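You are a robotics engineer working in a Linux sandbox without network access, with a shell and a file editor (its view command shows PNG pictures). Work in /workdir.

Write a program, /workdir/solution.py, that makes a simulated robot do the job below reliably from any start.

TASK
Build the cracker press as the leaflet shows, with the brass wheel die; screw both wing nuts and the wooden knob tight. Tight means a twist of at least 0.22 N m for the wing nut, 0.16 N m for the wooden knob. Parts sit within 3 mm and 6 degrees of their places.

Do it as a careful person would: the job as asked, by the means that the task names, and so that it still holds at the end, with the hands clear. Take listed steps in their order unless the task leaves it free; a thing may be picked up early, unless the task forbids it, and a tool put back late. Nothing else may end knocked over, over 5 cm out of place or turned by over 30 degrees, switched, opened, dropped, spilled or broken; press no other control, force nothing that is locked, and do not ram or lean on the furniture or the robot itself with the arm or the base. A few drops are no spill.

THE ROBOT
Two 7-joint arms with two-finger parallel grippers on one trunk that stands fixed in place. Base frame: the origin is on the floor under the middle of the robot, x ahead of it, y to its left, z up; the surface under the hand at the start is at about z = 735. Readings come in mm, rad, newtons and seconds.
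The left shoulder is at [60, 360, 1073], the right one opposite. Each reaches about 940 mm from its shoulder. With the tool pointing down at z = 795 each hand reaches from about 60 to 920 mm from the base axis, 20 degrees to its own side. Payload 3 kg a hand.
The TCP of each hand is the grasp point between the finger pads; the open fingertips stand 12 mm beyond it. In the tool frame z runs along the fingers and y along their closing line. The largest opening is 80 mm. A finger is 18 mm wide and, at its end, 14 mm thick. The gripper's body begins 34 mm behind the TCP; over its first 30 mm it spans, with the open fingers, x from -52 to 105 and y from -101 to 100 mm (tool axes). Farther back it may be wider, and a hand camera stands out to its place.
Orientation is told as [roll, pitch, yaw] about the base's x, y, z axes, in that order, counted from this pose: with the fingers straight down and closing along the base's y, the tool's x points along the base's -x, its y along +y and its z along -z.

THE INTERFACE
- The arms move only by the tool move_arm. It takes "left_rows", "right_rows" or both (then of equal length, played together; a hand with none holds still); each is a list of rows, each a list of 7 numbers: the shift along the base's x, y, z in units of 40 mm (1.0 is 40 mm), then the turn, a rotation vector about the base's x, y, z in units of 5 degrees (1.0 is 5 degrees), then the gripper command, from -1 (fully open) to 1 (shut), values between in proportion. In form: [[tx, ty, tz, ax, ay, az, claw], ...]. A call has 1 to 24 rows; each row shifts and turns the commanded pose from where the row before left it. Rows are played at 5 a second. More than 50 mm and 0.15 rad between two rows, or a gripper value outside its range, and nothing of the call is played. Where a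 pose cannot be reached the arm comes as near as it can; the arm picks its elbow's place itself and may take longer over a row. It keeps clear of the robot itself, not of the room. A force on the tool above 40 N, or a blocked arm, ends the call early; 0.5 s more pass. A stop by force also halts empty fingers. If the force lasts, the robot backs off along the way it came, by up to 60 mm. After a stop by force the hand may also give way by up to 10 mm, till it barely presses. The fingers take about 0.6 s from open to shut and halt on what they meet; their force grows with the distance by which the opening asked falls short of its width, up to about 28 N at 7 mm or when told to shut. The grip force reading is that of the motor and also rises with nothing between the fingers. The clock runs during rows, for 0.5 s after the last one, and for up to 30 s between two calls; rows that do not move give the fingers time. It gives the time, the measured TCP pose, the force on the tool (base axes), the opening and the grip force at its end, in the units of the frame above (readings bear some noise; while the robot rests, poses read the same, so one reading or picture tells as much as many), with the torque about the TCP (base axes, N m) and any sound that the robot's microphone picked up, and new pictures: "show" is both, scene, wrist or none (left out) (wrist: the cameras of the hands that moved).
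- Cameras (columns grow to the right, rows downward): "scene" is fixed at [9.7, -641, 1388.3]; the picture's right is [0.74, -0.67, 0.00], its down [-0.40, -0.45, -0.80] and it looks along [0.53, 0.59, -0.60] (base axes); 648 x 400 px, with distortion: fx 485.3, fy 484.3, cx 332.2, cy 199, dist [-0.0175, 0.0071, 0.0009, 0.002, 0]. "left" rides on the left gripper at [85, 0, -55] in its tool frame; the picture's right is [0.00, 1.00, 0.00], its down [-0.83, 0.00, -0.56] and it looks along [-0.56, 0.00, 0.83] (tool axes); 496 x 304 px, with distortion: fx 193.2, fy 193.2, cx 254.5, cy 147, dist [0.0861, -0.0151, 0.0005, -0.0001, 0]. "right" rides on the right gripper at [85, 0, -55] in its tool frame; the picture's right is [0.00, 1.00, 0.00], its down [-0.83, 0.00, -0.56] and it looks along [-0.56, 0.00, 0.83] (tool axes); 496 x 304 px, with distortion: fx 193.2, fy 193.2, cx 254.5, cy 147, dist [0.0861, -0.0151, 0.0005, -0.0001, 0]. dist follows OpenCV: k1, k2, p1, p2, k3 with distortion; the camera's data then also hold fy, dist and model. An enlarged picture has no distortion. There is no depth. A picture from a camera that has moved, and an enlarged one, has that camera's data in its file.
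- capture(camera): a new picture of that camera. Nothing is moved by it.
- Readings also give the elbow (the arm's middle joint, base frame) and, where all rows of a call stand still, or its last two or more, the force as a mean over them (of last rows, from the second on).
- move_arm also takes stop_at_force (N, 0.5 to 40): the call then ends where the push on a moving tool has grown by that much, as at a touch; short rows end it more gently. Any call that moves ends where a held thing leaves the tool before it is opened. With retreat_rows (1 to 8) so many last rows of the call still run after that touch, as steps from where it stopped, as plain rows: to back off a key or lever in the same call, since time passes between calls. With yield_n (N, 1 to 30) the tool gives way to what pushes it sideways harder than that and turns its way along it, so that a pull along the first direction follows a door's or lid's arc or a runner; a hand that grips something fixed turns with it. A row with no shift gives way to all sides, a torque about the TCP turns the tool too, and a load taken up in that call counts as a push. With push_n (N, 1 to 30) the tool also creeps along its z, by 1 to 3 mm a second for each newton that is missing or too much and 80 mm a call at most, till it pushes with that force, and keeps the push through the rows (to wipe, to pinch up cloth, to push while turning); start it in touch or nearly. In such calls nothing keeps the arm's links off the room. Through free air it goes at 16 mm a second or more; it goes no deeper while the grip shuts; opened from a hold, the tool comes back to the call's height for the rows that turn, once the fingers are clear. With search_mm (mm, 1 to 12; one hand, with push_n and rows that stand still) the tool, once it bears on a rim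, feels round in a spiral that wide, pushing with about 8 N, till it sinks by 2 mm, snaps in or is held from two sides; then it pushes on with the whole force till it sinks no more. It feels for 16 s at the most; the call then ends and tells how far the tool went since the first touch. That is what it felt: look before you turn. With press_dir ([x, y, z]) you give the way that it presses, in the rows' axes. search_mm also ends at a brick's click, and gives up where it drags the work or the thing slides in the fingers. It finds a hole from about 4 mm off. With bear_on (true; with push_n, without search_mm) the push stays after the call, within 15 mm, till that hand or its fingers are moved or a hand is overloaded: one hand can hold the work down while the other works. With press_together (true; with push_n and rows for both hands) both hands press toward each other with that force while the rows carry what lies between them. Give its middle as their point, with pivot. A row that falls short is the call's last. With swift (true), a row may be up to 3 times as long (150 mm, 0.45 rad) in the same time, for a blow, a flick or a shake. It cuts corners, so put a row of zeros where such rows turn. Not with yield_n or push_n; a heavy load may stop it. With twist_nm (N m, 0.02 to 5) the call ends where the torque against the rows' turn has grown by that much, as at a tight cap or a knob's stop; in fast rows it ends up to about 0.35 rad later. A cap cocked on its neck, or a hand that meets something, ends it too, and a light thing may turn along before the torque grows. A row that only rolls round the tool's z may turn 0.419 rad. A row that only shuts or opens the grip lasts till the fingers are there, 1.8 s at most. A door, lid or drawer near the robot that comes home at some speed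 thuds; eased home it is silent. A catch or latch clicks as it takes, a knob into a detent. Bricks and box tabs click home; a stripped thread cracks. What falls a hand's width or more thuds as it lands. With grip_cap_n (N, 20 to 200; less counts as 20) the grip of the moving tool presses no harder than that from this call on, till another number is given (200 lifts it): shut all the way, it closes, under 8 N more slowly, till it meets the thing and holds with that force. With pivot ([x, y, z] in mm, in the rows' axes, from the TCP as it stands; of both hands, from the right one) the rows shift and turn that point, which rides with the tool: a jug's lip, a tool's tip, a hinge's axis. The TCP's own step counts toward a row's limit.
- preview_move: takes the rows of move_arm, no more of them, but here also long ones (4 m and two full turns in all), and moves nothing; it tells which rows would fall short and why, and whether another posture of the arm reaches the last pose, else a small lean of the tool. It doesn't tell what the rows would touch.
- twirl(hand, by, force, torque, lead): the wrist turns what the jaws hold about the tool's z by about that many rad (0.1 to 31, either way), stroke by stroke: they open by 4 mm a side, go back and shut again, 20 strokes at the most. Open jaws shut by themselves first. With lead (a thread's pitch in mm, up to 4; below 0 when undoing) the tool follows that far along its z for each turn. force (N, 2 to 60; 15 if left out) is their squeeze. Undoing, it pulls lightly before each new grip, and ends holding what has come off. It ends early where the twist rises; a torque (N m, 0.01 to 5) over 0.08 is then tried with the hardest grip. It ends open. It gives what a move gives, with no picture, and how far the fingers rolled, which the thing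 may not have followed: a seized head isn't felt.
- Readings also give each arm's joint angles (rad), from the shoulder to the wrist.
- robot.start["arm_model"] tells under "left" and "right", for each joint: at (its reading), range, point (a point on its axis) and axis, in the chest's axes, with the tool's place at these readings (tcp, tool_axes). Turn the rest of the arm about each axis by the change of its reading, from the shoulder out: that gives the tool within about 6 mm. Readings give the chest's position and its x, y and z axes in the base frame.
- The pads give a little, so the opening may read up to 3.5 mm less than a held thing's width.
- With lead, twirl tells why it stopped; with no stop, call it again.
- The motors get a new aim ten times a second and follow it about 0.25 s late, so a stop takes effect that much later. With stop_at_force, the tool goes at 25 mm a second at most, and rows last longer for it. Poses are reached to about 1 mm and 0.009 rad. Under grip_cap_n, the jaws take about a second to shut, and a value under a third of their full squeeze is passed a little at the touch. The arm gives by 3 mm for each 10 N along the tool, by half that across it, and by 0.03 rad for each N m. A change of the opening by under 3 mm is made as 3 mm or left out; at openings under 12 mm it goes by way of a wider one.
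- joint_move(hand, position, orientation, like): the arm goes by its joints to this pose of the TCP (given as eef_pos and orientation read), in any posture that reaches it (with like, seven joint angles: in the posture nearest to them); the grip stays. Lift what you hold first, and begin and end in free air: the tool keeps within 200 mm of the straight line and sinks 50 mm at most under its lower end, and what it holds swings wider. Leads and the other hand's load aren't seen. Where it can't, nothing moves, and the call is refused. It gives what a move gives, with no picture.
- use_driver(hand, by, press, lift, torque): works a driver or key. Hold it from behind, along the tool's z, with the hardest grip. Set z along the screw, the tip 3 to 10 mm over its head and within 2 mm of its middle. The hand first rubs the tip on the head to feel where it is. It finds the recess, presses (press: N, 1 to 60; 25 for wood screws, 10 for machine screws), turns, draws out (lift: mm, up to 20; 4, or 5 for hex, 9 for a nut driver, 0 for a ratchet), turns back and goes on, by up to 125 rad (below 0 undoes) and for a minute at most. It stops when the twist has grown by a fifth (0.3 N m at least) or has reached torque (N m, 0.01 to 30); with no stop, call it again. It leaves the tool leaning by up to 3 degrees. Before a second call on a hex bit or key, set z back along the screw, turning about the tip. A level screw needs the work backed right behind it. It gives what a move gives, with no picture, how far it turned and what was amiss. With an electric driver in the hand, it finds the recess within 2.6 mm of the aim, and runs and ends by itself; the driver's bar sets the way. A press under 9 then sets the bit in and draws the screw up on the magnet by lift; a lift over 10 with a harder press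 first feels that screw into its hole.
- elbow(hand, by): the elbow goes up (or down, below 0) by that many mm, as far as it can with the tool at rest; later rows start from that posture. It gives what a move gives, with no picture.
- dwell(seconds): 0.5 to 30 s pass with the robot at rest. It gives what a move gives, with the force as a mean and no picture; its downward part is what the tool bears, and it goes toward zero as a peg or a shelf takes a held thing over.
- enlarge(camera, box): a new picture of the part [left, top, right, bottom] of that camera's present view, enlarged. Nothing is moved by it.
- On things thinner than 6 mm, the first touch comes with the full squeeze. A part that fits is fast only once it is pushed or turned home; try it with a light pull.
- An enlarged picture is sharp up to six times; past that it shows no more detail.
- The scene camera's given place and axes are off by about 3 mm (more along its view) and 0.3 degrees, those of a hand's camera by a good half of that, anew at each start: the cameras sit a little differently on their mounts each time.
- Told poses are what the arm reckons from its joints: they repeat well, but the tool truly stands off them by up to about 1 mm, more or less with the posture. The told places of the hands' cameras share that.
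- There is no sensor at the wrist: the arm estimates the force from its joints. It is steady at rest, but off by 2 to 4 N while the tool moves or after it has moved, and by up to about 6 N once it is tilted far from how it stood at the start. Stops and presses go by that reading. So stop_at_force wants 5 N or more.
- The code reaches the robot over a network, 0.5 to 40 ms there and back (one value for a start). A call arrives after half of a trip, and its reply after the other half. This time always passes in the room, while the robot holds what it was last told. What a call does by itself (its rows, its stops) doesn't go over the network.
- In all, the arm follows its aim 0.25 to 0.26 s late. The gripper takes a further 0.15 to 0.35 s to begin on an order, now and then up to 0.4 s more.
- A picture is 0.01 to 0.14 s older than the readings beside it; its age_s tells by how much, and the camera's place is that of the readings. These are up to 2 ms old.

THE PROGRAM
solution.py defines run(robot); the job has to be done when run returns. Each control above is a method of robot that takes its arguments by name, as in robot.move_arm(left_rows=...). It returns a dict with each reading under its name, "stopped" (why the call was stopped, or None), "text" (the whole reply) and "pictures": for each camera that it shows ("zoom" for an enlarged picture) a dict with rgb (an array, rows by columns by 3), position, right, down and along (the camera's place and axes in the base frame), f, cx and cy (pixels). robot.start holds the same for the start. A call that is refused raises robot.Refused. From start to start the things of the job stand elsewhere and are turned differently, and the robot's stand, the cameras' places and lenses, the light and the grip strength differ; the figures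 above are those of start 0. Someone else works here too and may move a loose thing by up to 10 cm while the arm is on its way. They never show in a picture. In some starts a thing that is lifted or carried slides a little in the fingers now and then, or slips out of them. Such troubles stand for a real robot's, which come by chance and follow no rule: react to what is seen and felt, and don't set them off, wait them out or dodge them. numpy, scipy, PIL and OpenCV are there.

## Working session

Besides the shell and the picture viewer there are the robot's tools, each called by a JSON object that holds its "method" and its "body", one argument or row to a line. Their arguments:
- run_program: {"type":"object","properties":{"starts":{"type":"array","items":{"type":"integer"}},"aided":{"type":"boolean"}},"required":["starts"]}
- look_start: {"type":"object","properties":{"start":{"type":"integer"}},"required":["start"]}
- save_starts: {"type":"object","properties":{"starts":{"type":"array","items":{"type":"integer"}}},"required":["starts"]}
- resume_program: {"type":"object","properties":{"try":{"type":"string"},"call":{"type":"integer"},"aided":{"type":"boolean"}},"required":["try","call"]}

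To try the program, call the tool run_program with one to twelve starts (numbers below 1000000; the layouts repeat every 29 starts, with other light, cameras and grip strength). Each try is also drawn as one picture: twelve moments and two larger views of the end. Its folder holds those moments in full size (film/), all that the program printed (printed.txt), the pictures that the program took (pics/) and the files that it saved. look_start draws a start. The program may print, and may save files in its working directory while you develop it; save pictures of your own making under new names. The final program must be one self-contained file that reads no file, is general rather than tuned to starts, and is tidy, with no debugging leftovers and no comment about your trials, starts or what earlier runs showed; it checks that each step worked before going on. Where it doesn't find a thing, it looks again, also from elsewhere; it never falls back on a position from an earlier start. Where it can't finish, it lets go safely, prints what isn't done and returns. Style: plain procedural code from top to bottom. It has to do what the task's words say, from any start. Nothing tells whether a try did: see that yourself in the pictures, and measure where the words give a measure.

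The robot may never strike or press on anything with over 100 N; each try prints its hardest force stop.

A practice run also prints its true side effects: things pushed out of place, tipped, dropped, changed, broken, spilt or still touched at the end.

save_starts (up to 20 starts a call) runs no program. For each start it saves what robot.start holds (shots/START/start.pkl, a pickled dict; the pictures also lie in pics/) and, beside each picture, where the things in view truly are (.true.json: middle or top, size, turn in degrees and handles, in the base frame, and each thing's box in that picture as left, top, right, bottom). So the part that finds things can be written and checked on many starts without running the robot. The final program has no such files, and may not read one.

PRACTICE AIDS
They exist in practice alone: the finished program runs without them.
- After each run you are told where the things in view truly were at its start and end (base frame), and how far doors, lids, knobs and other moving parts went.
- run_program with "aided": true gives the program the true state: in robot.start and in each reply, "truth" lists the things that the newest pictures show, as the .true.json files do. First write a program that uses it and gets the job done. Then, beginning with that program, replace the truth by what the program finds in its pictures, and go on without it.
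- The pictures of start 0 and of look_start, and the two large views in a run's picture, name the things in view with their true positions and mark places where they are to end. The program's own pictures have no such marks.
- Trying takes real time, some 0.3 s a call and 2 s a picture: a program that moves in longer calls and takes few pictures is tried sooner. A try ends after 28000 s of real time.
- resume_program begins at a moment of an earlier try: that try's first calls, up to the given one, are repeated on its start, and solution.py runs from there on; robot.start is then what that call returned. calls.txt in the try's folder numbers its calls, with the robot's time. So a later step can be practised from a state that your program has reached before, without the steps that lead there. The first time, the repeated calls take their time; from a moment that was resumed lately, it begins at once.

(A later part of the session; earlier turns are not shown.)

```bash
cd /workdir/dev && cat build.sh && cat p1_shapes.py && cat p2_vision.py
```

```text
#!/bin/sh
# build.sh [runner]  -> solution.py (with dev hook if a runner is given)
cd /workdir/dev
if [ -n "$1" ]; then cat p[1-9]_*.py hook.py $1 > ../solution.py; else cat p[1-9]_*.py > ../solution.py; fi
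python -m pyflakes ../solution.py 2>/dev/null; python -c "import ast;ast.parse(open('/workdir/solution.py').read())"
"""Builds the cracker press in the order of its leaflet. Lengths are in mm; poses are 4 x 4 matrices."""
from types import SimpleNamespace

import cv2
import numpy as np
from scipy.spatial import cKDTree
from scipy.spatial.transform import Rotation

cv2.setNumThreads(1)

TABLE = 735.0
TRAY_FLOOR = 6.0
POST_X, POST_TOP = 56.0, 191.0
HANDS = ('left', 'right')


# ---------------------------------------------------------------- poses

def shift(x=0.0, y=0.0, z=0.0):
    pose = np.eye(4)
    pose[:3, 3] = x, y, z
    return pose


def turn(axis, degrees):
    c, s = np.cos(np.radians(degrees)), np.sin(np.radians(degrees))
    i, j = {'x': (1, 2), 'y': (2, 0), 'z': (0, 1)}[axis]
    pose = np.eye(4)
    pose[i, i], pose[i, j], pose[j, i], pose[j, j] = c, -s, s, c
    return pose


def inverse(pose):
    back = np.eye(4)
    back[:3, :3] = pose[:3, :3].T
    back[:3, 3] = -pose[:3, :3].T @ pose[:3, 3]
    return back


def apply(pose, points):
    return np.asarray(points, float) @ pose[:3, :3].T + pose[:3, 3]


def unit(vectors):
    return vectors / np.maximum(np.linalg.norm(vectors, axis=-1, keepdims=True), 1e-9)


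def wrap(degrees, period=360.0):
    return (degrees + period / 2) % period - period / 2


def heading(pose):
    return np.degrees(np.arctan2(pose[1, 0], pose[0, 0]))


def tilt(pose):
    return np.degrees(np.arccos(np.clip(pose[2, 2], -1, 1)))


def apart(a, b):
    """The level distance between two poses."""
    return np.linalg.norm(a[:2, 3] - b[:2, 3])


DOWN = turn('y', 180)


# ---------------------------------------------------------------- shapes of the things

def block(x0, x1, y0, y1, z0, z1, frame=np.eye(4)):
    middle = shift((x0 + x1) / 2, (y0 + y1) / 2, (z0 + z1) / 2)
    return False, frame @ middle, np.abs([x1 - x0, y1 - y0, z1 - z0]) / 2


def cylinder(r, z0, z1, x=0.0, y=0.0, frame=np.eye(4)):
    return True, frame @ shift(x, y, (z0 + z1) / 2), np.array([r, r, (z1 - z0) / 2])


def line(a, b, spacing=2.0):
    """Points along an edge, each followed by the edge's direction."""
    a, b = np.array(a, float), np.array(b, float)
    n = max(2, int(np.linalg.norm(b - a) / spacing))
    points = a + (np.arange(n)[:, None] + 0.5) / n * (b - a)
    return np.hstack([points, np.tile(unit(b - a), (n, 1))])


def chain(corners, spacing=2.0):
    return np.vstack([line(a, b, spacing) for a, b in zip(corners, corners[1:])])


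def rectangle(x, y, z, spacing=4.0):
    return chain([(x, y, z), (-x, y, z), (-x, -y, z), (x, -y, z), (x, y, z)], spacing)


def circle(r, z, x=0.0, n=48):
    a = np.arange(n) * 2 * np.pi / n
    return np.column_stack([x + r * np.cos(a), r * np.sin(a), np.full(n, z), -np.sin(a), np.cos(a), np.zeros(n)])


def skin(solid, spacing):
    """Points all over the surface of a solid."""
    is_round, frame, half = solid
    x, y, z = (np.linspace(-h, h, 2 + int(2 * h / spacing)) for h in half)
    if is_round:
        rings = [(half[0], h) for h in z] + [(r, h) for r in x[(x > 0) & (x < half[0])] for h in z[[0, -1]]]
        points = np.vstack([circle(r, h, n=max(8, int(2 * np.pi * r / spacing)))[:, :3] for r, h in rings])
    else:
        points = np.stack(np.meshgrid(x, y, z), -1).reshape(-1, 3)
        points = points[(np.abs(points) > half - 1e-6).any(1)]
    return apply(frame, points)


def shape(solids, edges, tubes, colour, face, period=0, spacing=5.0, yaws=None):
    """A thing's model. Solids hide and obstruct; edges and the flanks of tubes (r, z0, z1, x) are matched in
    pictures; face holds points of the thing's colour; period is its symmetry about z (0: round), and yaws the range
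    of headings in which it is sought."""
    return dict(solids=solids, edges=np.vstack(edges), tubes=tubes, colour=colour, face=np.vstack(face)[:, :3],
                period=period, yaws=yaws or (0, period), skin=np.vstack([skin(s, spacing) for s in solids]))


def tube(r, bore, height, colour):
    return shape([cylinder(r, 0, height)], [circle(r - 0.25, height), circle(bore, height, n=32), circle(r, 0)],
                 [(r, 0, height, 0)], colour, [circle((r + bore) / 2, height, n=16)])


def disc(colour):
    return shape([cylinder(24, 0, 10)], [circle(23.6, 10, n=64), circle(24, 0.4, n=32)], (), colour,
                 [circle(20, 10, n=16)])


def tray(fittings):
    rims = [block(-125, 125, 136 * s, 140 * s, 6, 12) for s in (-1, 1)]
    rims += [block(121 * s, 125 * s, -140, 140, 6, 12) for s in (-1, 1)]
    return shape(rims + fittings, [rectangle(125, 140, 12, 10), rectangle(125, 140, 0, 10)], (), 'slate',
                 [rectangle(110, 125, 6, 20)], 360, 6, (-135, -45))


def wing(side):
    outline = [(8.5, 2.8), (15.2, 6.2), (18.8, 14), (17, 21), (11, 21), (7.3, 12)]
    return np.vstack([chain([(side * x, y, z) for x, z in outline], 1.5) for y in (-2, 2)])


SIDES = (-1, 1)
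SHEET = turn('y', 26.8)
SHAPES = {
    'base': shape([block(-84.8, 84.8, -54.7, 54.7, 0, 15), cylinder(32.5, 15, 22)]
                  + [cylinder(r, 15, z, s * POST_X) for r, z in ((3.8, POST_TOP - 3), (3, POST_TOP)) for s in SIDES],
                  [rectangle(84.8, 54.7, 15, 8), rectangle(85, 55, 1.3, 12)]
                  + [circle(2.9, POST_TOP, s * POST_X, 24) for s in SIDES],
                  [(r, z0, z1, s * POST_X) for r, z0, z1 in ((3.73, 22, 160), (3.94, 165, 187)) for s in SIDES], 'red',
                  [rectangle(77, 47, 15, 12), rectangle(40, 38, 15, 12)], 180),
    'dish': shape([cylinder(27.3, 0, 18), cylinder(28.5, 12, 18)],
                  [circle(28.5, 18, n=64), circle(27, 18, n=32), circle(27.3, 0, n=32)], (), 'steel',
                  [circle(20, 18, n=12), circle(8, 18, n=4)]),
    'black spacer': tube(8.95, 5.15, 46, 'black'),
    'white spacer': tube(8.95, 5.15, 90, 'white'),
    'holder': shape([block(-70, 70, -28.6, 28.6, 0, 8), cylinder(28.7, 8, 25)],
                    [rectangle(70, 28.6, 8), rectangle(70, 28.6, 0, 8), circle(28.7, 25), circle(25.9, 25)]
                    + [circle(4.8, 8, s * POST_X, 20) for s in SIDES], (), 'steel',
                    [line((42 * s, -22, 8), (42 * s, 22, 8), 6) for s in SIDES], 180),
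    'die': disc('brass'),
    'spare die': disc('steel'),
    'barrel': tube(24, 21, 80, 'steel'),
    'plunger': shape([cylinder(20, 0, 14), block(-4.75, 4.75, -4.75, 4.75, 14, 128), cylinder(3.8, 128, 140)],
                     [circle(19.7, 14), circle(20, 0, n=24), rectangle(4.75, 4.75, 128, 1.5), circle(3.6, 139, n=16)]
                     + [line((4.75 * a, 4.75 * b, 14), (4.75 * a, 4.75 * b, 128), 6) for a in SIDES for b in SIDES],
                     [(3.7, 128, 139, 0)], 'white', [circle(14, 14, n=16)], 90),
    'top plate': shape([block(-70, 70, -26, 26, 0, 12)],
                       [rectangle(70, 26, 12), rectangle(70, 26, 0, 6), rectangle(5.5, 5.5, 12, 2)]
                       + [circle(5, 12, s * POST_X, 16) for s in SIDES], (), 'red',
                       [rectangle(64, 19, 12, 10)], 180),
    'nut': shape([cylinder(8.3, 0, 12)] + [block(8 * s, 17 * s, -2, 2, 7, 21) for s in SIDES],
                 [circle(8.3, 12, n=24), circle(8.3, 0, n=24), wing(-1), wing(1)], [(8.3, 0, 12, 0)], 'brass',
                 [line((10 * s, 0, 8), (15 * s, 0, 18), 3) for s in SIDES] + [circle(6.5, 9, n=6)], 180, 3),
    'ring': tube(15, 7.8, 14, 'blue'),
    'knob': shape([cylinder(11, 0, 18), cylinder(21, 19, 38)], [circle(11, 0, n=24)], [(11, 0, 16, 0)], 'beech',
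                  [circle(16, 39, n=12), circle(6, 41, n=4)]),
    'left tray': tray([block(x - 4, x + 4, y - 20, y + 20, 6, 14) for x in (-75, 5) for y in (-20, 80)]
                      + [cylinder(3.5, 6, 24, x, -95) for x in (-85, -20)]),
    'right tray': tray([cylinder(16, 6, 12, x, -20) for x in (-78, 0)]),
    'leaflet': shape([block(0, 1, -210, 210, 0, 297, SHEET)],
                     [chain(apply(SHEET, [(0, 210, 297), (0, 210, 0), (0, -210, 0), (0, -210, 297)]), 8)], (),
                     'white', [apply(SHEET, line((0, -200, 4), (0, 200, 4), 10)[:, :3])], 360, 12, (-45, 45)),
}
KNOB_HEAD = np.array([(21, 19), (24, 24), (24, 32), (20, 38), (10, 41)])


def fingers(opening):
    """The solids of both fingers in the tool's frame."""
    solids = []
    for s in SIDES:
        face = shift(y=s * opening / 2)
        solids += [block(-9, 9, 0, 14 * s, -5, 12.5, face), block(-10.5, 10.5, 10 * s, 24 * s, -34, -22, face),
                   block(-10, 10, -3.5, 3.5, -21, 0, face @ shift(0, 11.5 * s, -4) @ turn('x', 27 * s))]
    return solids


def finger_shape(opening):
    ridges = [((8.2, 2, 9.9), (8.2, 13, 9.9)), ((-9.3, 0.4, -2.9), (-9.3, 0.4, 1.6)),
              ((8.7, 14.4, -2.4), (8.7, 14.4, 8.6)), ((8.7, 9.6, -2.4), (8.7, 9.6, 8.6)),
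              ((8.7, 15.5, -5.4), (9.7, 21.5, -15.4)), ((7.7, 9.8, -4.4), (-8.3, 9.8, -4.4))]
    edges = [line(*[(x, s * (opening / 2 + y), z) for x, y, z in ends], 0.7) for ends in ridges for s in SIDES]
    return dict(solids=[], edges=np.vstack(edges), tubes=())


def placed(solids, pose):
    return [(is_round, pose @ frame, half) for is_round, frame, half in solids]



def solids_of(things):
    return [solid for thing in things for solid in placed(SHAPES[thing['kind']]['solids'], thing['pose'])]


def points_of(things):
    return np.vstack([np.zeros((0, 3))] + [apply(thing['pose'], SHAPES[thing['kind']]['skin']) for thing in things])


def height_of(kind):
    return SHAPES[kind]['skin'][:, 2].max()


def middle(kind, pose):
    return apply(pose, (0, 0, height_of(kind) / 2))


def resting(kind, lean, floor):
    """The pose of a thing that is tipped by lean about its x, with its middle over the origin, on a floor."""
    pose = turn('x', lean) @ shift(z=-height_of(kind) / 2)
    return shift(z=floor - apply(pose, SHAPES[kind]['skin'])[:, 2].min()) @ pose

# ---------------------------------------------------------------- pictures

WOOD = np.array([1.22, 1.0, 0.8])
# Each colour's range of warmth, of yellowness and of brightness, with the table's wood at 0.4, 0 and 1.
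COLOURS = {'red': ((0.35, 9), (-9, -0.3), (0, 9)), 'brass': ((0.3, 9), (0.32, 9), (0, 9)),
           'beech': ((0.6, 0.95), (0.03, 0.22), (0.5, 9)), 'blue': ((-9, -0.45), (-9, 9), (0, 9)),
           'slate': ((-0.3, -0.07), (-0.1, 0.1), (0, 9)), 'black': ((-0.1, 0.4), (-0.1, 0.1), (0, 0.5)),
           'white': ((0.0, 0.28), (-0.1, 0.1), (1.1, 9)), 'steel': ((0.02, 0.25), (-0.1, 0.1), (0, 9))}
CELL = 2.5
WORK_AREA = (290, 960, -560, 520)


def make_view(picture, camera, screen, wood):
    """A picture without distortion or colour cast (wood is the table's colour in it), with its gradients, its camera
    and a mask of the pixels that none of the solids in screen covers."""
    rows, columns = picture['rgb'].shape[:2]
    lens = np.array([[picture['f'], 0, picture['cx']], [0, picture.get('fy', picture['f']), picture['cy']], [0, 0, 1]])
    bend = np.array(picture.get('dist', np.zeros(5)), float)
    source = cv2.initUndistortRectifyMap(lens, bend, None, lens, (columns, rows), cv2.CV_32FC2)[0]
    rgb = cv2.GaussianBlur(pick(picture['rgb'].astype(np.float32), source), (0, 0), 0.9) * np.float32(WOOD / wood)
    clear = ((source > 2) & (source < (columns - 3, rows - 3))).all(2).astype(np.uint8)
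    view = dict(rgb=rgb, clear=clear, matrix=lens @ inverse(camera)[:3], eye=camera[:3, 3], f=lens[0, 0],
                dx=cv2.Sobel(rgb, -1, 1, 0) / 8, dy=cv2.Sobel(rgb, -1, 0, 1) / 8)
    for is_round, frame, half in screen:
        corners = project(view, skin((is_round, frame, half + 1), 8))[0]
        cv2.fillConvexPoly(clear, cv2.convexHull(np.clip(corners, -1e4, 1e4).round().astype(np.int32)), 0)
    return view


def project(view, points):
    """The pixels of points, and their depths."""
    q = points @ view['matrix'][:, :3].T + view['matrix'][:, 3]
    return q[..., :2] / np.maximum(q[..., 2:], 1e-3), q[..., 2]


def pick(image, pixels):
    pixels = pixels.astype(np.float32)
    return cv2.remap(image, pixels[..., 0], pixels[..., 1], cv2.INTER_LINEAR, borderMode=cv2.BORDER_REPLICATE)


def ramp(x, low, high):
    return np.clip((x - low) / (high - low), 0, 1)


def likeness(rgb, colour):
    """How well pixels match a named colour, from 0 to 1."""
    r, g, b = (np.log(rgb[..., i] + 0.04) for i in range(3))
    match = 1.0
    for value, (low, high), soft in zip((r - b, 2 * g - r - b, rgb.mean(-1)), COLOURS[colour], (0.12, 0.15, 0.3)):
        match = match * ramp(value, low - soft, low) * ramp(value, high + soft, high)
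    return match


def hidden(points, eye, solids, slack):
    """Which points lie behind or in one of the solids, each grown by slack."""
    behind = np.zeros(len(points), bool)
    for is_round, frame, half in solids:
        half = half + slack
        start = (points - frame[:3, 3]) @ frame[:3, :3]
        ray = (eye - points) @ frame[:3, :3] + 1e-9
        low, high = (-half - start) / ray, (half - start) / ray
        enter, leave = np.minimum(low, high), np.maximum(low, high)
        if is_round:
            a, b = (ray[:, :2] ** 2).sum(1), (ray[:, :2] * start[:, :2]).sum(1)
            root = np.sqrt(np.maximum(b * b - a * ((start[:, :2] ** 2).sum(1) - half[0] ** 2), 0))
            enter[:, :2], leave[:, :2] = ((-b - root) / a)[:, None], ((-b + root) / a)[:, None]
        behind |= np.maximum(enter.max(1), 0) < np.minimum(leave.min(1), 1)
    return behind


def in_sight(view, points, others):
    pixels, depth = project(view, points)
    rows, columns = view['clear'].shape
    u, v = np.clip(pixels.round(), 0, (columns - 1, rows - 1)).astype(int).T
    seen = (depth > 20) & (view['clear'][v, u] > 0)
    seen[seen] = ~hidden(points[seen], view['eye'], others, 1.0)
    return seen


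def outline(model, eye):
    """The edge points of a model that an eye can see, with their directions, all in the model's frame."""
    edges = [model['edges']]
    for r, z0, z1, x in model['tubes']:
        away = np.hypot(eye[0] - x, eye[1])
        if away > 1.5 * r:
            for a in np.arctan2(eye[1], eye[0] - x) + np.arccos(r / away) * np.array(SIDES):
                foot = (x + r * np.cos(a), r * np.sin(a))
                edges.append(line((*foot, z0), (*foot, z1), max(1.2, (z1 - z0) / 24)))
    edges = np.vstack(edges)
    edges = edges[~hidden(edges[:, :3], eye, model['solids'], -0.35)]
    if model is SHAPES['knob']:
        rims = np.array([circle(r, z, n=64) for r, z in KNOB_HEAD])
        sight = unit(rims[1, :, :3] - eye)
        outward = np.cross(sight, rims[1, :, 3:])
        outward *= np.sign((outward * (rims[1, :, :3] - (0, 0, 28))).sum(1, keepdims=True))
        outermost = ((rims[..., :3] - eye) * outward).sum(2).argmax(0)
        edges = np.vstack([edges, rims[outermost, np.arange(64)]])
    return edges


def seen_outline(model, pose, view, others):
    edges = outline(model, apply(inverse(pose), view['eye']))
    return edges[in_sight(view, apply(pose, edges[:, :3]), others)]


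def nearest_edges(view, points, directions, reach):
    """For each point the picture's edge across it: its way in the picture, how far off it is (mm), its strength."""
    pixels, depth = project(view, points)
    along = unit(project(view, points + 0.1 * directions)[0] - pixels)
    across = along[:, ::-1] * (1, -1)
    scale = view['f'] / depth
    span = np.maximum(reach * scale, 1.5)[:, None]
    steps = np.linspace(-1, 1, 2 * int(np.clip(span.max(), 4, 30)) + 1)
    probes = pixels[:, None] + (span * steps)[..., None] * across[:, None]
    dx, dy = (sum(pick(view[key], probes + k * along[:, None]) for k in (-1.5, 0, 1.5)) / 3 for key in ('dx', 'dy'))
    normal, lengthwise = (np.linalg.norm(dx * v[:, :1, None] + dy * v[:, 1:, None], axis=2) for v in (across, along))
    strength = np.maximum(normal - lengthwise, 0)
    inner = strength[:, 1:-1]
    peaks = (inner >= strength[:, :-2]) & (inner > strength[:, 2:])
    merit = peaks * inner / (inner + 0.06) * np.exp(-1.5 * steps[1:-1] ** 2)
    best, rows = merit.argmax(1) + 1, np.arange(len(points))
    before, top, after = (strength[rows, best + k] for k in (-1, 0, 1))
    between = np.clip((after - before) / (2 * np.maximum(2 * top - before - after, 1e-6)), -0.5, 0.5)
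    offset = (steps[best] + between * (steps[1] - steps[0])) * span[:, 0] / scale
    slope = across @ view['matrix'][:2, :3] - (across * pixels).sum(1, keepdims=True) * view['matrix'][2, :3]
    return slope / view['f'], offset, ramp(top, 0.012, 0.06) * (merit.max(1) > 0), 1 / scale


def fit(model, pose, views, freedom, reach, others=(), axes=None, pivot=None):
    """Moves a model until its edges lie on those of the views. Freedom is the expected error of the first pose: three
    shifts (mm) and three turns (degrees) in axes, about pivot. Gives the pose and a score from 0 to 1."""
    axes = np.eye(3) if axes is None else axes[:3, :3]
    pivot = pose[:3, 3] if pivot is None else np.array(pivot, float)
    spread = np.maximum(np.array(freedom, float), 1e-3) * np.repeat([1, np.pi / 180], 3)
    state, first, score = np.zeros(6), pose, 0.0
    for k, span in enumerate(np.r_[np.geomspace(reach, 0.8, 6), 0.8, 0.8]):
        if k % 3 == 0:
            edges = [seen_outline(model, pose, view, list(others)) for view in views]
        if sum(map(len, edges)) < 12:
            return first, 0.0
        rows = []
        for view, seen in zip(views, edges):
            if len(seen):
                points = apply(pose, seen[:, :3])
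                slope, offset, strength, grain = nearest_edges(view, points, seen[:, 3:] @ pose[:3, :3].T, span)
                lever = np.cross(points - pivot - axes @ state[:3], slope)
                rows.append(np.column_stack([slope @ axes, lever @ axes, offset, strength, grain]))
        rows = np.vstack(rows)
        jacobian, (offset, strength, grain) = rows[:, :6], rows[:, 6:].T
        score = np.mean(strength * np.exp(-(offset / np.hypot(0.6, grain)) ** 2))
        noise, step = np.hypot(0.25 * span, 0.6 * grain), np.zeros(6)
        for _ in range(4):
            weight = strength / (1 + ((offset - jacobian @ step) / (1.5 * noise)) ** 2) / noise ** 2 * 30 / len(rows)
            step = np.linalg.solve(jacobian.T * weight @ jacobian + np.diag(spread ** -2),
                                   jacobian.T * weight @ offset - state / spread ** 2)
        state += step
        motion = shift(*pivot + axes @ state[:3])
        motion[:3, :3] = Rotation.from_rotvec(axes @ state[3:]).as_matrix()
        pose = motion @ shift(*-pivot) @ first
    return pose, score


def colour_match(model, pose, views, others=()):
    """How well the places of a model's face have its colour in the views, from 0 to 1."""
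    points, found = apply(pose, model['face']), []
    for view in views:
        seen = points[in_sight(view, points, list(others))]
        if len(seen):
            found.append(likeness(pick(view['rgb'], project(view, seen)[0][None])[0], model['colour']))
    return np.concatenate(found).mean() if found else 0.0


def from_above(views, height, colour, area):
    """The views laid on a level plane and averaged: maps of a colour and of the edges' directions (angle doubled)."""
    x, y = np.meshgrid(np.arange(*area[:2], CELL), np.arange(*area[2:], CELL), indexing='ij')
    cells = np.stack([x, y, np.full_like(x, height)], -1).astype(np.float32)
    maps, total = 0.0, 0.05
    for view in views:
        pixels, depth = project(view, cells)
        pixels = np.clip(pixels, -9, 9999)
        clear = cv2.erode(pick(view['clear'], pixels), np.ones((3, 3), np.uint8)) * (depth > 20)
        weight = clear * np.minimum(view['f'] * CELL / np.maximum(depth, 20), 1.5) ** 3
        rgb = pick(view['rgb'], pixels)
        gx, gy = cv2.Sobel(rgb, -1, 0, 1) / 8, cv2.Sobel(rgb, -1, 1, 0) / 8
        energy = (gx * gx + gy * gy).sum(2) + 0.004
        layers = [likeness(rgb, colour), (gx * gx - gy * gy).sum(2) / energy, (2 * gx * gy).sum(2) / energy]
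        maps, total = maps + weight * np.array(layers), total + weight
    return cells, (maps / total).astype(np.float32)


def stencil(points, values):
    """Values at level places as a square kernel of map cells."""
    cells = np.round(points[:, :2] / CELL).astype(int)
    n = np.abs(cells).max()
    kernel = np.zeros((2 * n + 1, 2 * n + 1), np.float32)
    np.add.at(kernel, tuple((cells + n).T), values / len(points))
    return kernel


def candidates(model, rest, views, area, taken, count):
    """The poses, away from the points taken, where the views look most like the top of a model that rests so."""
    face = apply(rest, model['face'])
    edges = outline(model, inverse(rest)[:3, :3] @ (0, 0, 2000))
    points, directions = apply(rest, edges[:, :3]), edges[:, 3:] @ rest[:3, :3].T
    height = np.median(face[:, 2])
    near = (np.abs(points[:, 2] - height) < 9) & (np.abs(directions[:, 2]) < 0.5)
    points, normals = points[near], np.arctan2(directions[near, 0], -directions[near, 1])
    cells, (colour, *field) = from_above(views, height, model['colour'], area)
    first, last = model['yaws'] if tilt(rest) < 45 or tilt(rest) > 135 else (0, 360)
    yaws = np.arange(first, last + 1, np.clip(400 / np.abs(points[:, :2]).max(), 2, 30))
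    scores = []
    for yaw in yaws:
        doubled = 2 * (normals + np.radians(yaw))
        edge = sum(cv2.filter2D(layer, -1, stencil(apply(turn('z', yaw), points), part(doubled)))
                   for layer, part in zip(field, (np.cos, np.sin)))
        tint = cv2.filter2D(colour, -1, stencil(apply(turn('z', yaw), face), np.ones(len(face))))
        scores.append(tint * (np.maximum(edge, 0) + (0.02 if model['colour'] in ('steel', 'white') else 0.3)))
    best, found = np.max(scores, 0), []
    if len(taken):
        best[cKDTree(taken[:, :2]).query(cells[..., :2], distance_upper_bound=8)[0] < 8] = 0
    for _ in range(count):
        i, j = np.unravel_index(best.argmax(), best.shape)
        if best[i, j] > 0.02:
            found.append(shift(*cells[i, j, :2]) @ turn('z', yaws[np.argmax([s[i, j] for s in scores])]) @ rest)
        best[np.hypot(*(cells[..., :2] - cells[i, j, :2]).T).T < 0.7 * np.abs(points[:, :2]).max() + 8] = 0
    return found


def freedom_of(kind, pose, slack):
    """How far a resting thing's pose may be off, in its level axes, if its place is known to within slack."""
    lying = tilt(pose) > 45
    sway = 5 if kind in ('holder', 'top plate') else 0
    return [slack, slack, min(slack, 5), sway, 12 if lying else sway, 2 * slack * (lying or SHAPES[kind]['period'] > 0)]


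def match(kind, pose, views, slack, others):
    """Fits a resting thing to the views. Gives its pose and a score from edges and colour."""
    model = SHAPES[kind]
    pose, score = fit(model, pose, views, freedom_of(kind, pose, slack), slack, others, turn('z', heading(pose)),
                      middle(kind, pose))
    return pose, score * colour_match(model, pose, views, others)


def find(kind, rests, views, area, known):
    """The best pose for a kind of thing that is none of the known things, with its score."""
    others = solids_of(known)
    taken = points_of([thing for thing in known if ('tray' in thing['kind']) == ('tray' in kind)])
    found = [match(kind, pose, views, 6, others)
             for rest in rests for pose in candidates(SHAPES[kind], rest, views, area, taken, 4)]
    return max(found, key=lambda result: result[1], default=(None, 0.0))
```

```bash
cd /workdir/dev && cat p3_motion.py && cat p4_look.py
```

```text
# ---------------------------------------------------------------- the arms

SHOULDERS = {'left': np.array([60.0, 360.0, 1073.0]), 'right': np.array([60.0, -360.0, 1073.0])}
MID_ROLL = {'left': -45.0, 'right': 45.0}
FULL_STRETCH = 706.0
FINGERTIP = 12.5
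TOUCH = 7.0
# The hand behind the fingers as columns in the tool's frame: x0, x1, y0, y1 and the z of their front.
HAND_BODY = [(-21, 21, -102, 102, -34), (-29, 29, -102, 102, -50), (-53, 0, -16, 16, -43), (72, 106, -13, 13, -44),
             (0, 72, -13, 13, -60), (-44, 44, -18, 18, -105), (-38, 38, -88, 88, -110)]

now = SimpleNamespace()


class Setback(Exception):
    """A step did not go as it should."""


def tcp(hand):
    pose = shift(*now.reading[hand + '_eef_pos'])
    pose[:3, :3] = Rotation.from_euler('xyz', now.reading[hand + '_orientation']).as_matrix()
    return pose @ DOWN


def opening(hand):
    return now.reading[hand + '_gripper_width']


def yaw_of(tool):
    return np.degrees(np.arctan2(-tool[0, 1], tool[1, 1]))


def bearing(hand, tool):
    x, y = tool[:2, 3] - SHOULDERS[hand][:2]
    return np.degrees(np.arctan2(y, x))


def roll_of(hand, tool):
    """How far the last joint is from the middle of its range, which spans 164 degrees either way."""
    return wrap(yaw_of(tool) - bearing(hand, tool) - MID_ROLL[hand])


def stretch(hand, tool):
    """The distance from the shoulder to the wrist."""
    x, y, z = apply(inverse(tool), SHOULDERS[hand])
    return np.hypot(np.hypot(x, y) - 88, z + 207)


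def hand_columns(shut, wide):
    """The columns of the whole hand, with its fingers anywhere between two openings."""
    finger = [(-9, 9, 0, 14.5, FINGERTIP), (-10, 10, 3, 19, -4), (-10.5, 10.5, 9, 25, -13)]
    spans = [(x0, x1, *sorted((s * (shut / 2 + y0), s * (wide / 2 + y1))), z)
             for x0, x1, y0, y1, z in finger for s in SIDES]
    return np.array(spans + HAND_BODY)


def gap_to(columns, points):
    x0, x1, y0, y1, front = columns.T[..., None]
    x, y, z = points.T
    beyond = np.array([np.maximum(x0 - x, x - x1), np.maximum(y0 - y, y - y1), z - front])
    return (np.linalg.norm(np.maximum(beyond, 0), axis=0) + np.minimum(beyond.max(0), 0)).min(initial=99)


def clearance(hand, tool, columns, points):
    """The room between points and a hand that comes to a pose along its fingers, with its wrist and forearm."""
    local = apply(inverse(tool), points[points[:, 2] > tool[2, 3] - 90])
    near = local[(np.abs(local[:, :2]) < 125).all(1) & (local[:, 2] < 30)]
    x, y, _ = apply(inverse(tool), SHOULDERS[hand])
    behind = apply(turn('z', -np.degrees(np.arctan2(y, x))), local[local[:, 2] < -130])
    return min(gap_to(columns, near), gap_to(np.array([(0, 260, -48, 48, -155)]), behind))


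def corners_of(columns):
    return np.array([(x, y, z) for x0, x1, y0, y1, z in columns for x in (x0, x1) for y in np.linspace(y0, y1, 5)])


def way(hand, start, goal, step):
    """Poses from start to goal, at most step apart, that keep the last joint within its range."""
    spin = roll_of(hand, goal) - roll_of(hand, start) + wrap(bearing(hand, goal) - bearing(hand, start))
    swing = Rotation.from_matrix((turn('z', -spin) @ goal @ inverse(start))[:3, :3]).as_rotvec()
    stride = goal[:3, 3] - start[:3, 3]
    count = int(max(np.linalg.norm(stride) / step, np.hypot(spin, np.degrees(np.linalg.norm(swing))) / 7.5)) + 1
    poses = []
    for t in np.arange(1, count + 1) / count:
        poses.append(shift(*start[:3, 3] + t * stride) @ turn('z', t * spin))
        poses[-1][:3, :3] = poses[-1][:3, :3] @ Rotation.from_rotvec(t * swing).as_matrix() @ start[:3, :3]
    return poses


def rows_through(hand, poses):
    rows = []
    for a, b in zip([tcp(hand)] + poses, poses):
        spin = Rotation.from_matrix(b[:3, :3] @ a[:3, :3].T).as_rotvec(degrees=True)
        rows.append([*map(float, (b - a)[:3, 3] / 40), *map(float, spin / 5), now.claw[hand]])
    return rows


def play(hand, poses, **options):
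    """Takes the tool through poses, a row each. Tells why it was stopped, if it was."""
    for k in range(0, len(poses), 24):
        now.reading = now.robot.move_arm(**{hand + '_rows': rows_through(hand, poses[k:k + 24])}, **options)
        if hand in now.held:
            now.held[hand]['pose'] = tcp(hand) @ now.held[hand]['in hand']
        if now.reading['stopped']:
            return now.reading['stopped']
    return None


def move(hand, *goals, step=12.0):
    """Goes straight from goal to goal through free air and comes to rest."""
    poses = [pose for a, b in zip((tcp(hand),) + goals, goals) for pose in way(hand, a, b, step)]
    stopped = play(hand, poses + poses[-1:])
    if stopped:
        raise Setback(f'the {hand} hand was stopped: {stopped}')


def feel(hand, goal, step=4.0):
    """Goes toward a goal until the tool touches something. Gives the way that is left."""
    play(hand, way(hand, tcp(hand), goal, step), stop_at_force=TOUCH)
    return np.linalg.norm((goal - tcp(hand))[:3, 3])


def set_fingers(hand, width):
    now.claw[hand] = float(np.clip(1 - width / 40, -1, 1))
    play(hand, [tcp(hand)])


def obstacles(*but):
    """Points on all that stands on the table."""
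    return points_of([thing for thing in now.things if not any(thing is other for other in [*but, *now.held.values()])])


def travel(hand, goal):
    """Rises, crosses over all that stands on the table and stops over a goal. Gives the height that is left."""
    body = corners_of(hand_columns(0, 80))
    if hand in now.held:
        body = np.vstack([body, apply(now.held[hand]['in hand'], SHAPES[now.held[hand]['kind']]['skin'])])
    tall = obstacles()
    tall = tall[tall[:, 2] > TABLE + 150]
    skyline = np.full((130, 160), TABLE + 150, np.float32)
    np.maximum.at(skyline, tuple((tall[:, :2] / 10 + (0, 80)).astype(int).T), tall[:, 2])
    skyline = cv2.dilate(skyline, np.ones((7, 7), np.uint8))
    start = tcp(hand)
    poses = [start] + way(hand, start, goal, 40)
    needed = []
    for pose in poses:
        points = apply(pose, body)
        under = skyline[tuple(np.clip(points[:, :2] / 10 + (0, 80), 0, (129, 159)).astype(int).T)]
        needed.append(pose[2, 3] + (under + 16 - points[:, 2]).max())
    needed[0], needed[-1] = max(needed[0], start[2, 3]), max(needed[-1], goal[2, 3])
    order = np.arange(len(poses))
    heights = (np.array(needed) - 22 * np.maximum(np.abs(order - order[:, None]) - 1, 0)).max(1)
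    poses = [shift(z=height - pose[2, 3]) @ pose for height, pose in zip(heights, poses)]
    stopped = play(hand, way(hand, start, poses[0], 25) + poses[1:] + poses[-1:])
    if stopped:
        raise Setback(f'the {hand} hand was stopped: {stopped}')


def park(hand):
    """Takes a hand out of the other's way."""
    side = np.sign(SHOULDERS[hand][1])
    if side * tcp(hand)[1, 3] < 400 or tcp(hand)[2, 3] < 1000:
        travel(hand, shift(460, side * 430, 1030) @ DOWN)


def other_hand(hand):
    return HANDS[hand == 'left']


# ---------------------------------------------------------------- looking

SURVEY = [(500, 200, 15), (610, 380, 15), (720, 220, 12)]
# What is on the table, in the order in which it is sought, and how far above the table it usually rests.
INVENTORY = [('leaflet', 0), ('base', 0), ('ring', 4), ('die', 12), ('top plate', 8), ('holder', 12), ('knob', 4),
             ('white spacer', 6), ('white spacer', 6), ('plunger', 4), ('barrel', 4), ('dish', 4), ('spare die', 12),
             ('black spacer', 4), ('black spacer', 4), ('nut', 4), ('nut', 4), ('left tray', 0), ('right tray', 0)]
SURE = 0.2


def view_from(hand, picture):
    tool = tcp(hand)
    return make_view(picture, tool @ now.mount[hand], placed(fingers(opening(hand)), tool), now.wood[hand])


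def wide_view(hand):
    return view_from(hand, now.robot.capture(camera=hand)['pictures'][hand])


def close_view(hand, points, margin):
    """An enlarged view of points, with a margin in mm."""
    lens = now.lens[hand]
    local = apply(inverse(tcp(hand) @ now.mount[hand]), points)
    pixels = local[:, :2] / local[:, 2:] * lens['f'] + (lens['cx'], lens['cy'])
    centre, size = (pixels.max(0) + pixels.min(0)) / 2, np.array(lens['rgb'].shape[1::-1])
    share = np.clip(((np.ptp(pixels, axis=0) + 2 * margin * lens['f'] / local[:, 2].mean()) / size).max(), 0.2, 0.98)
    corner = np.clip(centre - share * size / 2, 0, (1 - share) * size)
    box = [int(v) for v in (*corner, *corner + share * size)]
    return view_from(hand, now.robot.enlarge(camera=hand, box=box)['pictures']['zoom'])


def calibrate(hand):
    """Takes a camera's colour cast from the table, and its true place on the hand from the fingers."""
    lens = now.lens[hand] = now.robot.capture(camera=hand)['pictures'][hand]
    now.wood[hand] = np.median(lens['rgb'], (0, 1))
    mount = shift(85, 0, -55) @ turn('y', -34.26) @ turn('z', 90)
    picture = now.robot.enlarge(camera=hand, box=[100, 150, 410, 304])['pictures']['zoom']
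    view = make_view(picture, mount, [], now.wood[hand])
    tries = [fit(finger_shape(opening(hand)), shift(x=x), [view], [3, 3, 3, 0, 0, 0], 4) for x in (-3, 0, 3)]
    now.mount[hand] = inverse(max(tries, key=lambda result: result[1])[0]) @ mount


def survey():
    """Views of the whole table from both hands."""
    views = []
    for x, y, pitch in SURVEY:
        for hand, side in zip(HANDS, (1, -1)):
            goal = shift(x, side * y, 1040) @ turn('y', pitch) @ DOWN
            if hand not in now.held:
                now.claw[hand] = -1.0
                travel(hand, goal)
                if hand not in now.mount:
                    calibrate(hand)
                views.append(wide_view(hand))
    return views


def rests_of(kind, level, leans=None):
    return [resting(kind, lean, TABLE + level) for lean in leans or ((0, 90) if kind == 'nut' else (0,))]


def take_stock():
    """Finds all things on the table."""
    views = survey()
    for kind, level in INVENTORY:
        area = {'left tray': WORK_AREA[:2] + (0, WORK_AREA[3]), 'right tray': WORK_AREA[:3] + (0,)}.get(kind, WORK_AREA)
        pose, score = find(kind, rests_of(kind, level), views, area, now.things)
        if pose is not None:
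            now.things.append(dict(kind=kind, pose=pose, level=level, built=kind == 'base'))


def things_but(*but):
    return [thing for thing in now.things if not any(thing is other for other in but)]


def named(kind):
    return next(thing for thing in now.things if thing['kind'] == kind)


def screens(thing):
    """The solids that may hide a thing."""
    return solids_of([other for other in things_but(thing) if apart(other['pose'], thing['pose']) < 260
                      and 'tray' not in other['kind']])


def set_pose(thing, pose):
    """Notes where a thing is; the base takes along what is built on it."""
    change = pose @ inverse(thing['pose'])
    for other in now.things:
        if other is thing or thing['kind'] == 'base' and other['built']:
            other['pose'] = change @ other['pose']


def spot(thing, views):
    """Finds a thing in the views where it was, or else where someone may have moved it. Tells its score."""
    kind = thing['kind']
    pose, score = match(kind, thing['pose'], views, 5, screens(thing))
    if score < 0.45:
        x, y = thing['pose'][:2, 3]
        known = [other for other in things_but(thing) if not (thing['built'] and other['built'])]
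        elsewhere, merit = find(kind, rests_of(kind, thing['level']), views, (x - 190, x + 190, y - 190, y + 190), known)
        if merit > max(SURE, 1.4 * score):
            pose, score = elsewhere, merit
    if score > SURE:
        set_pose(thing, pose)
    return score
```

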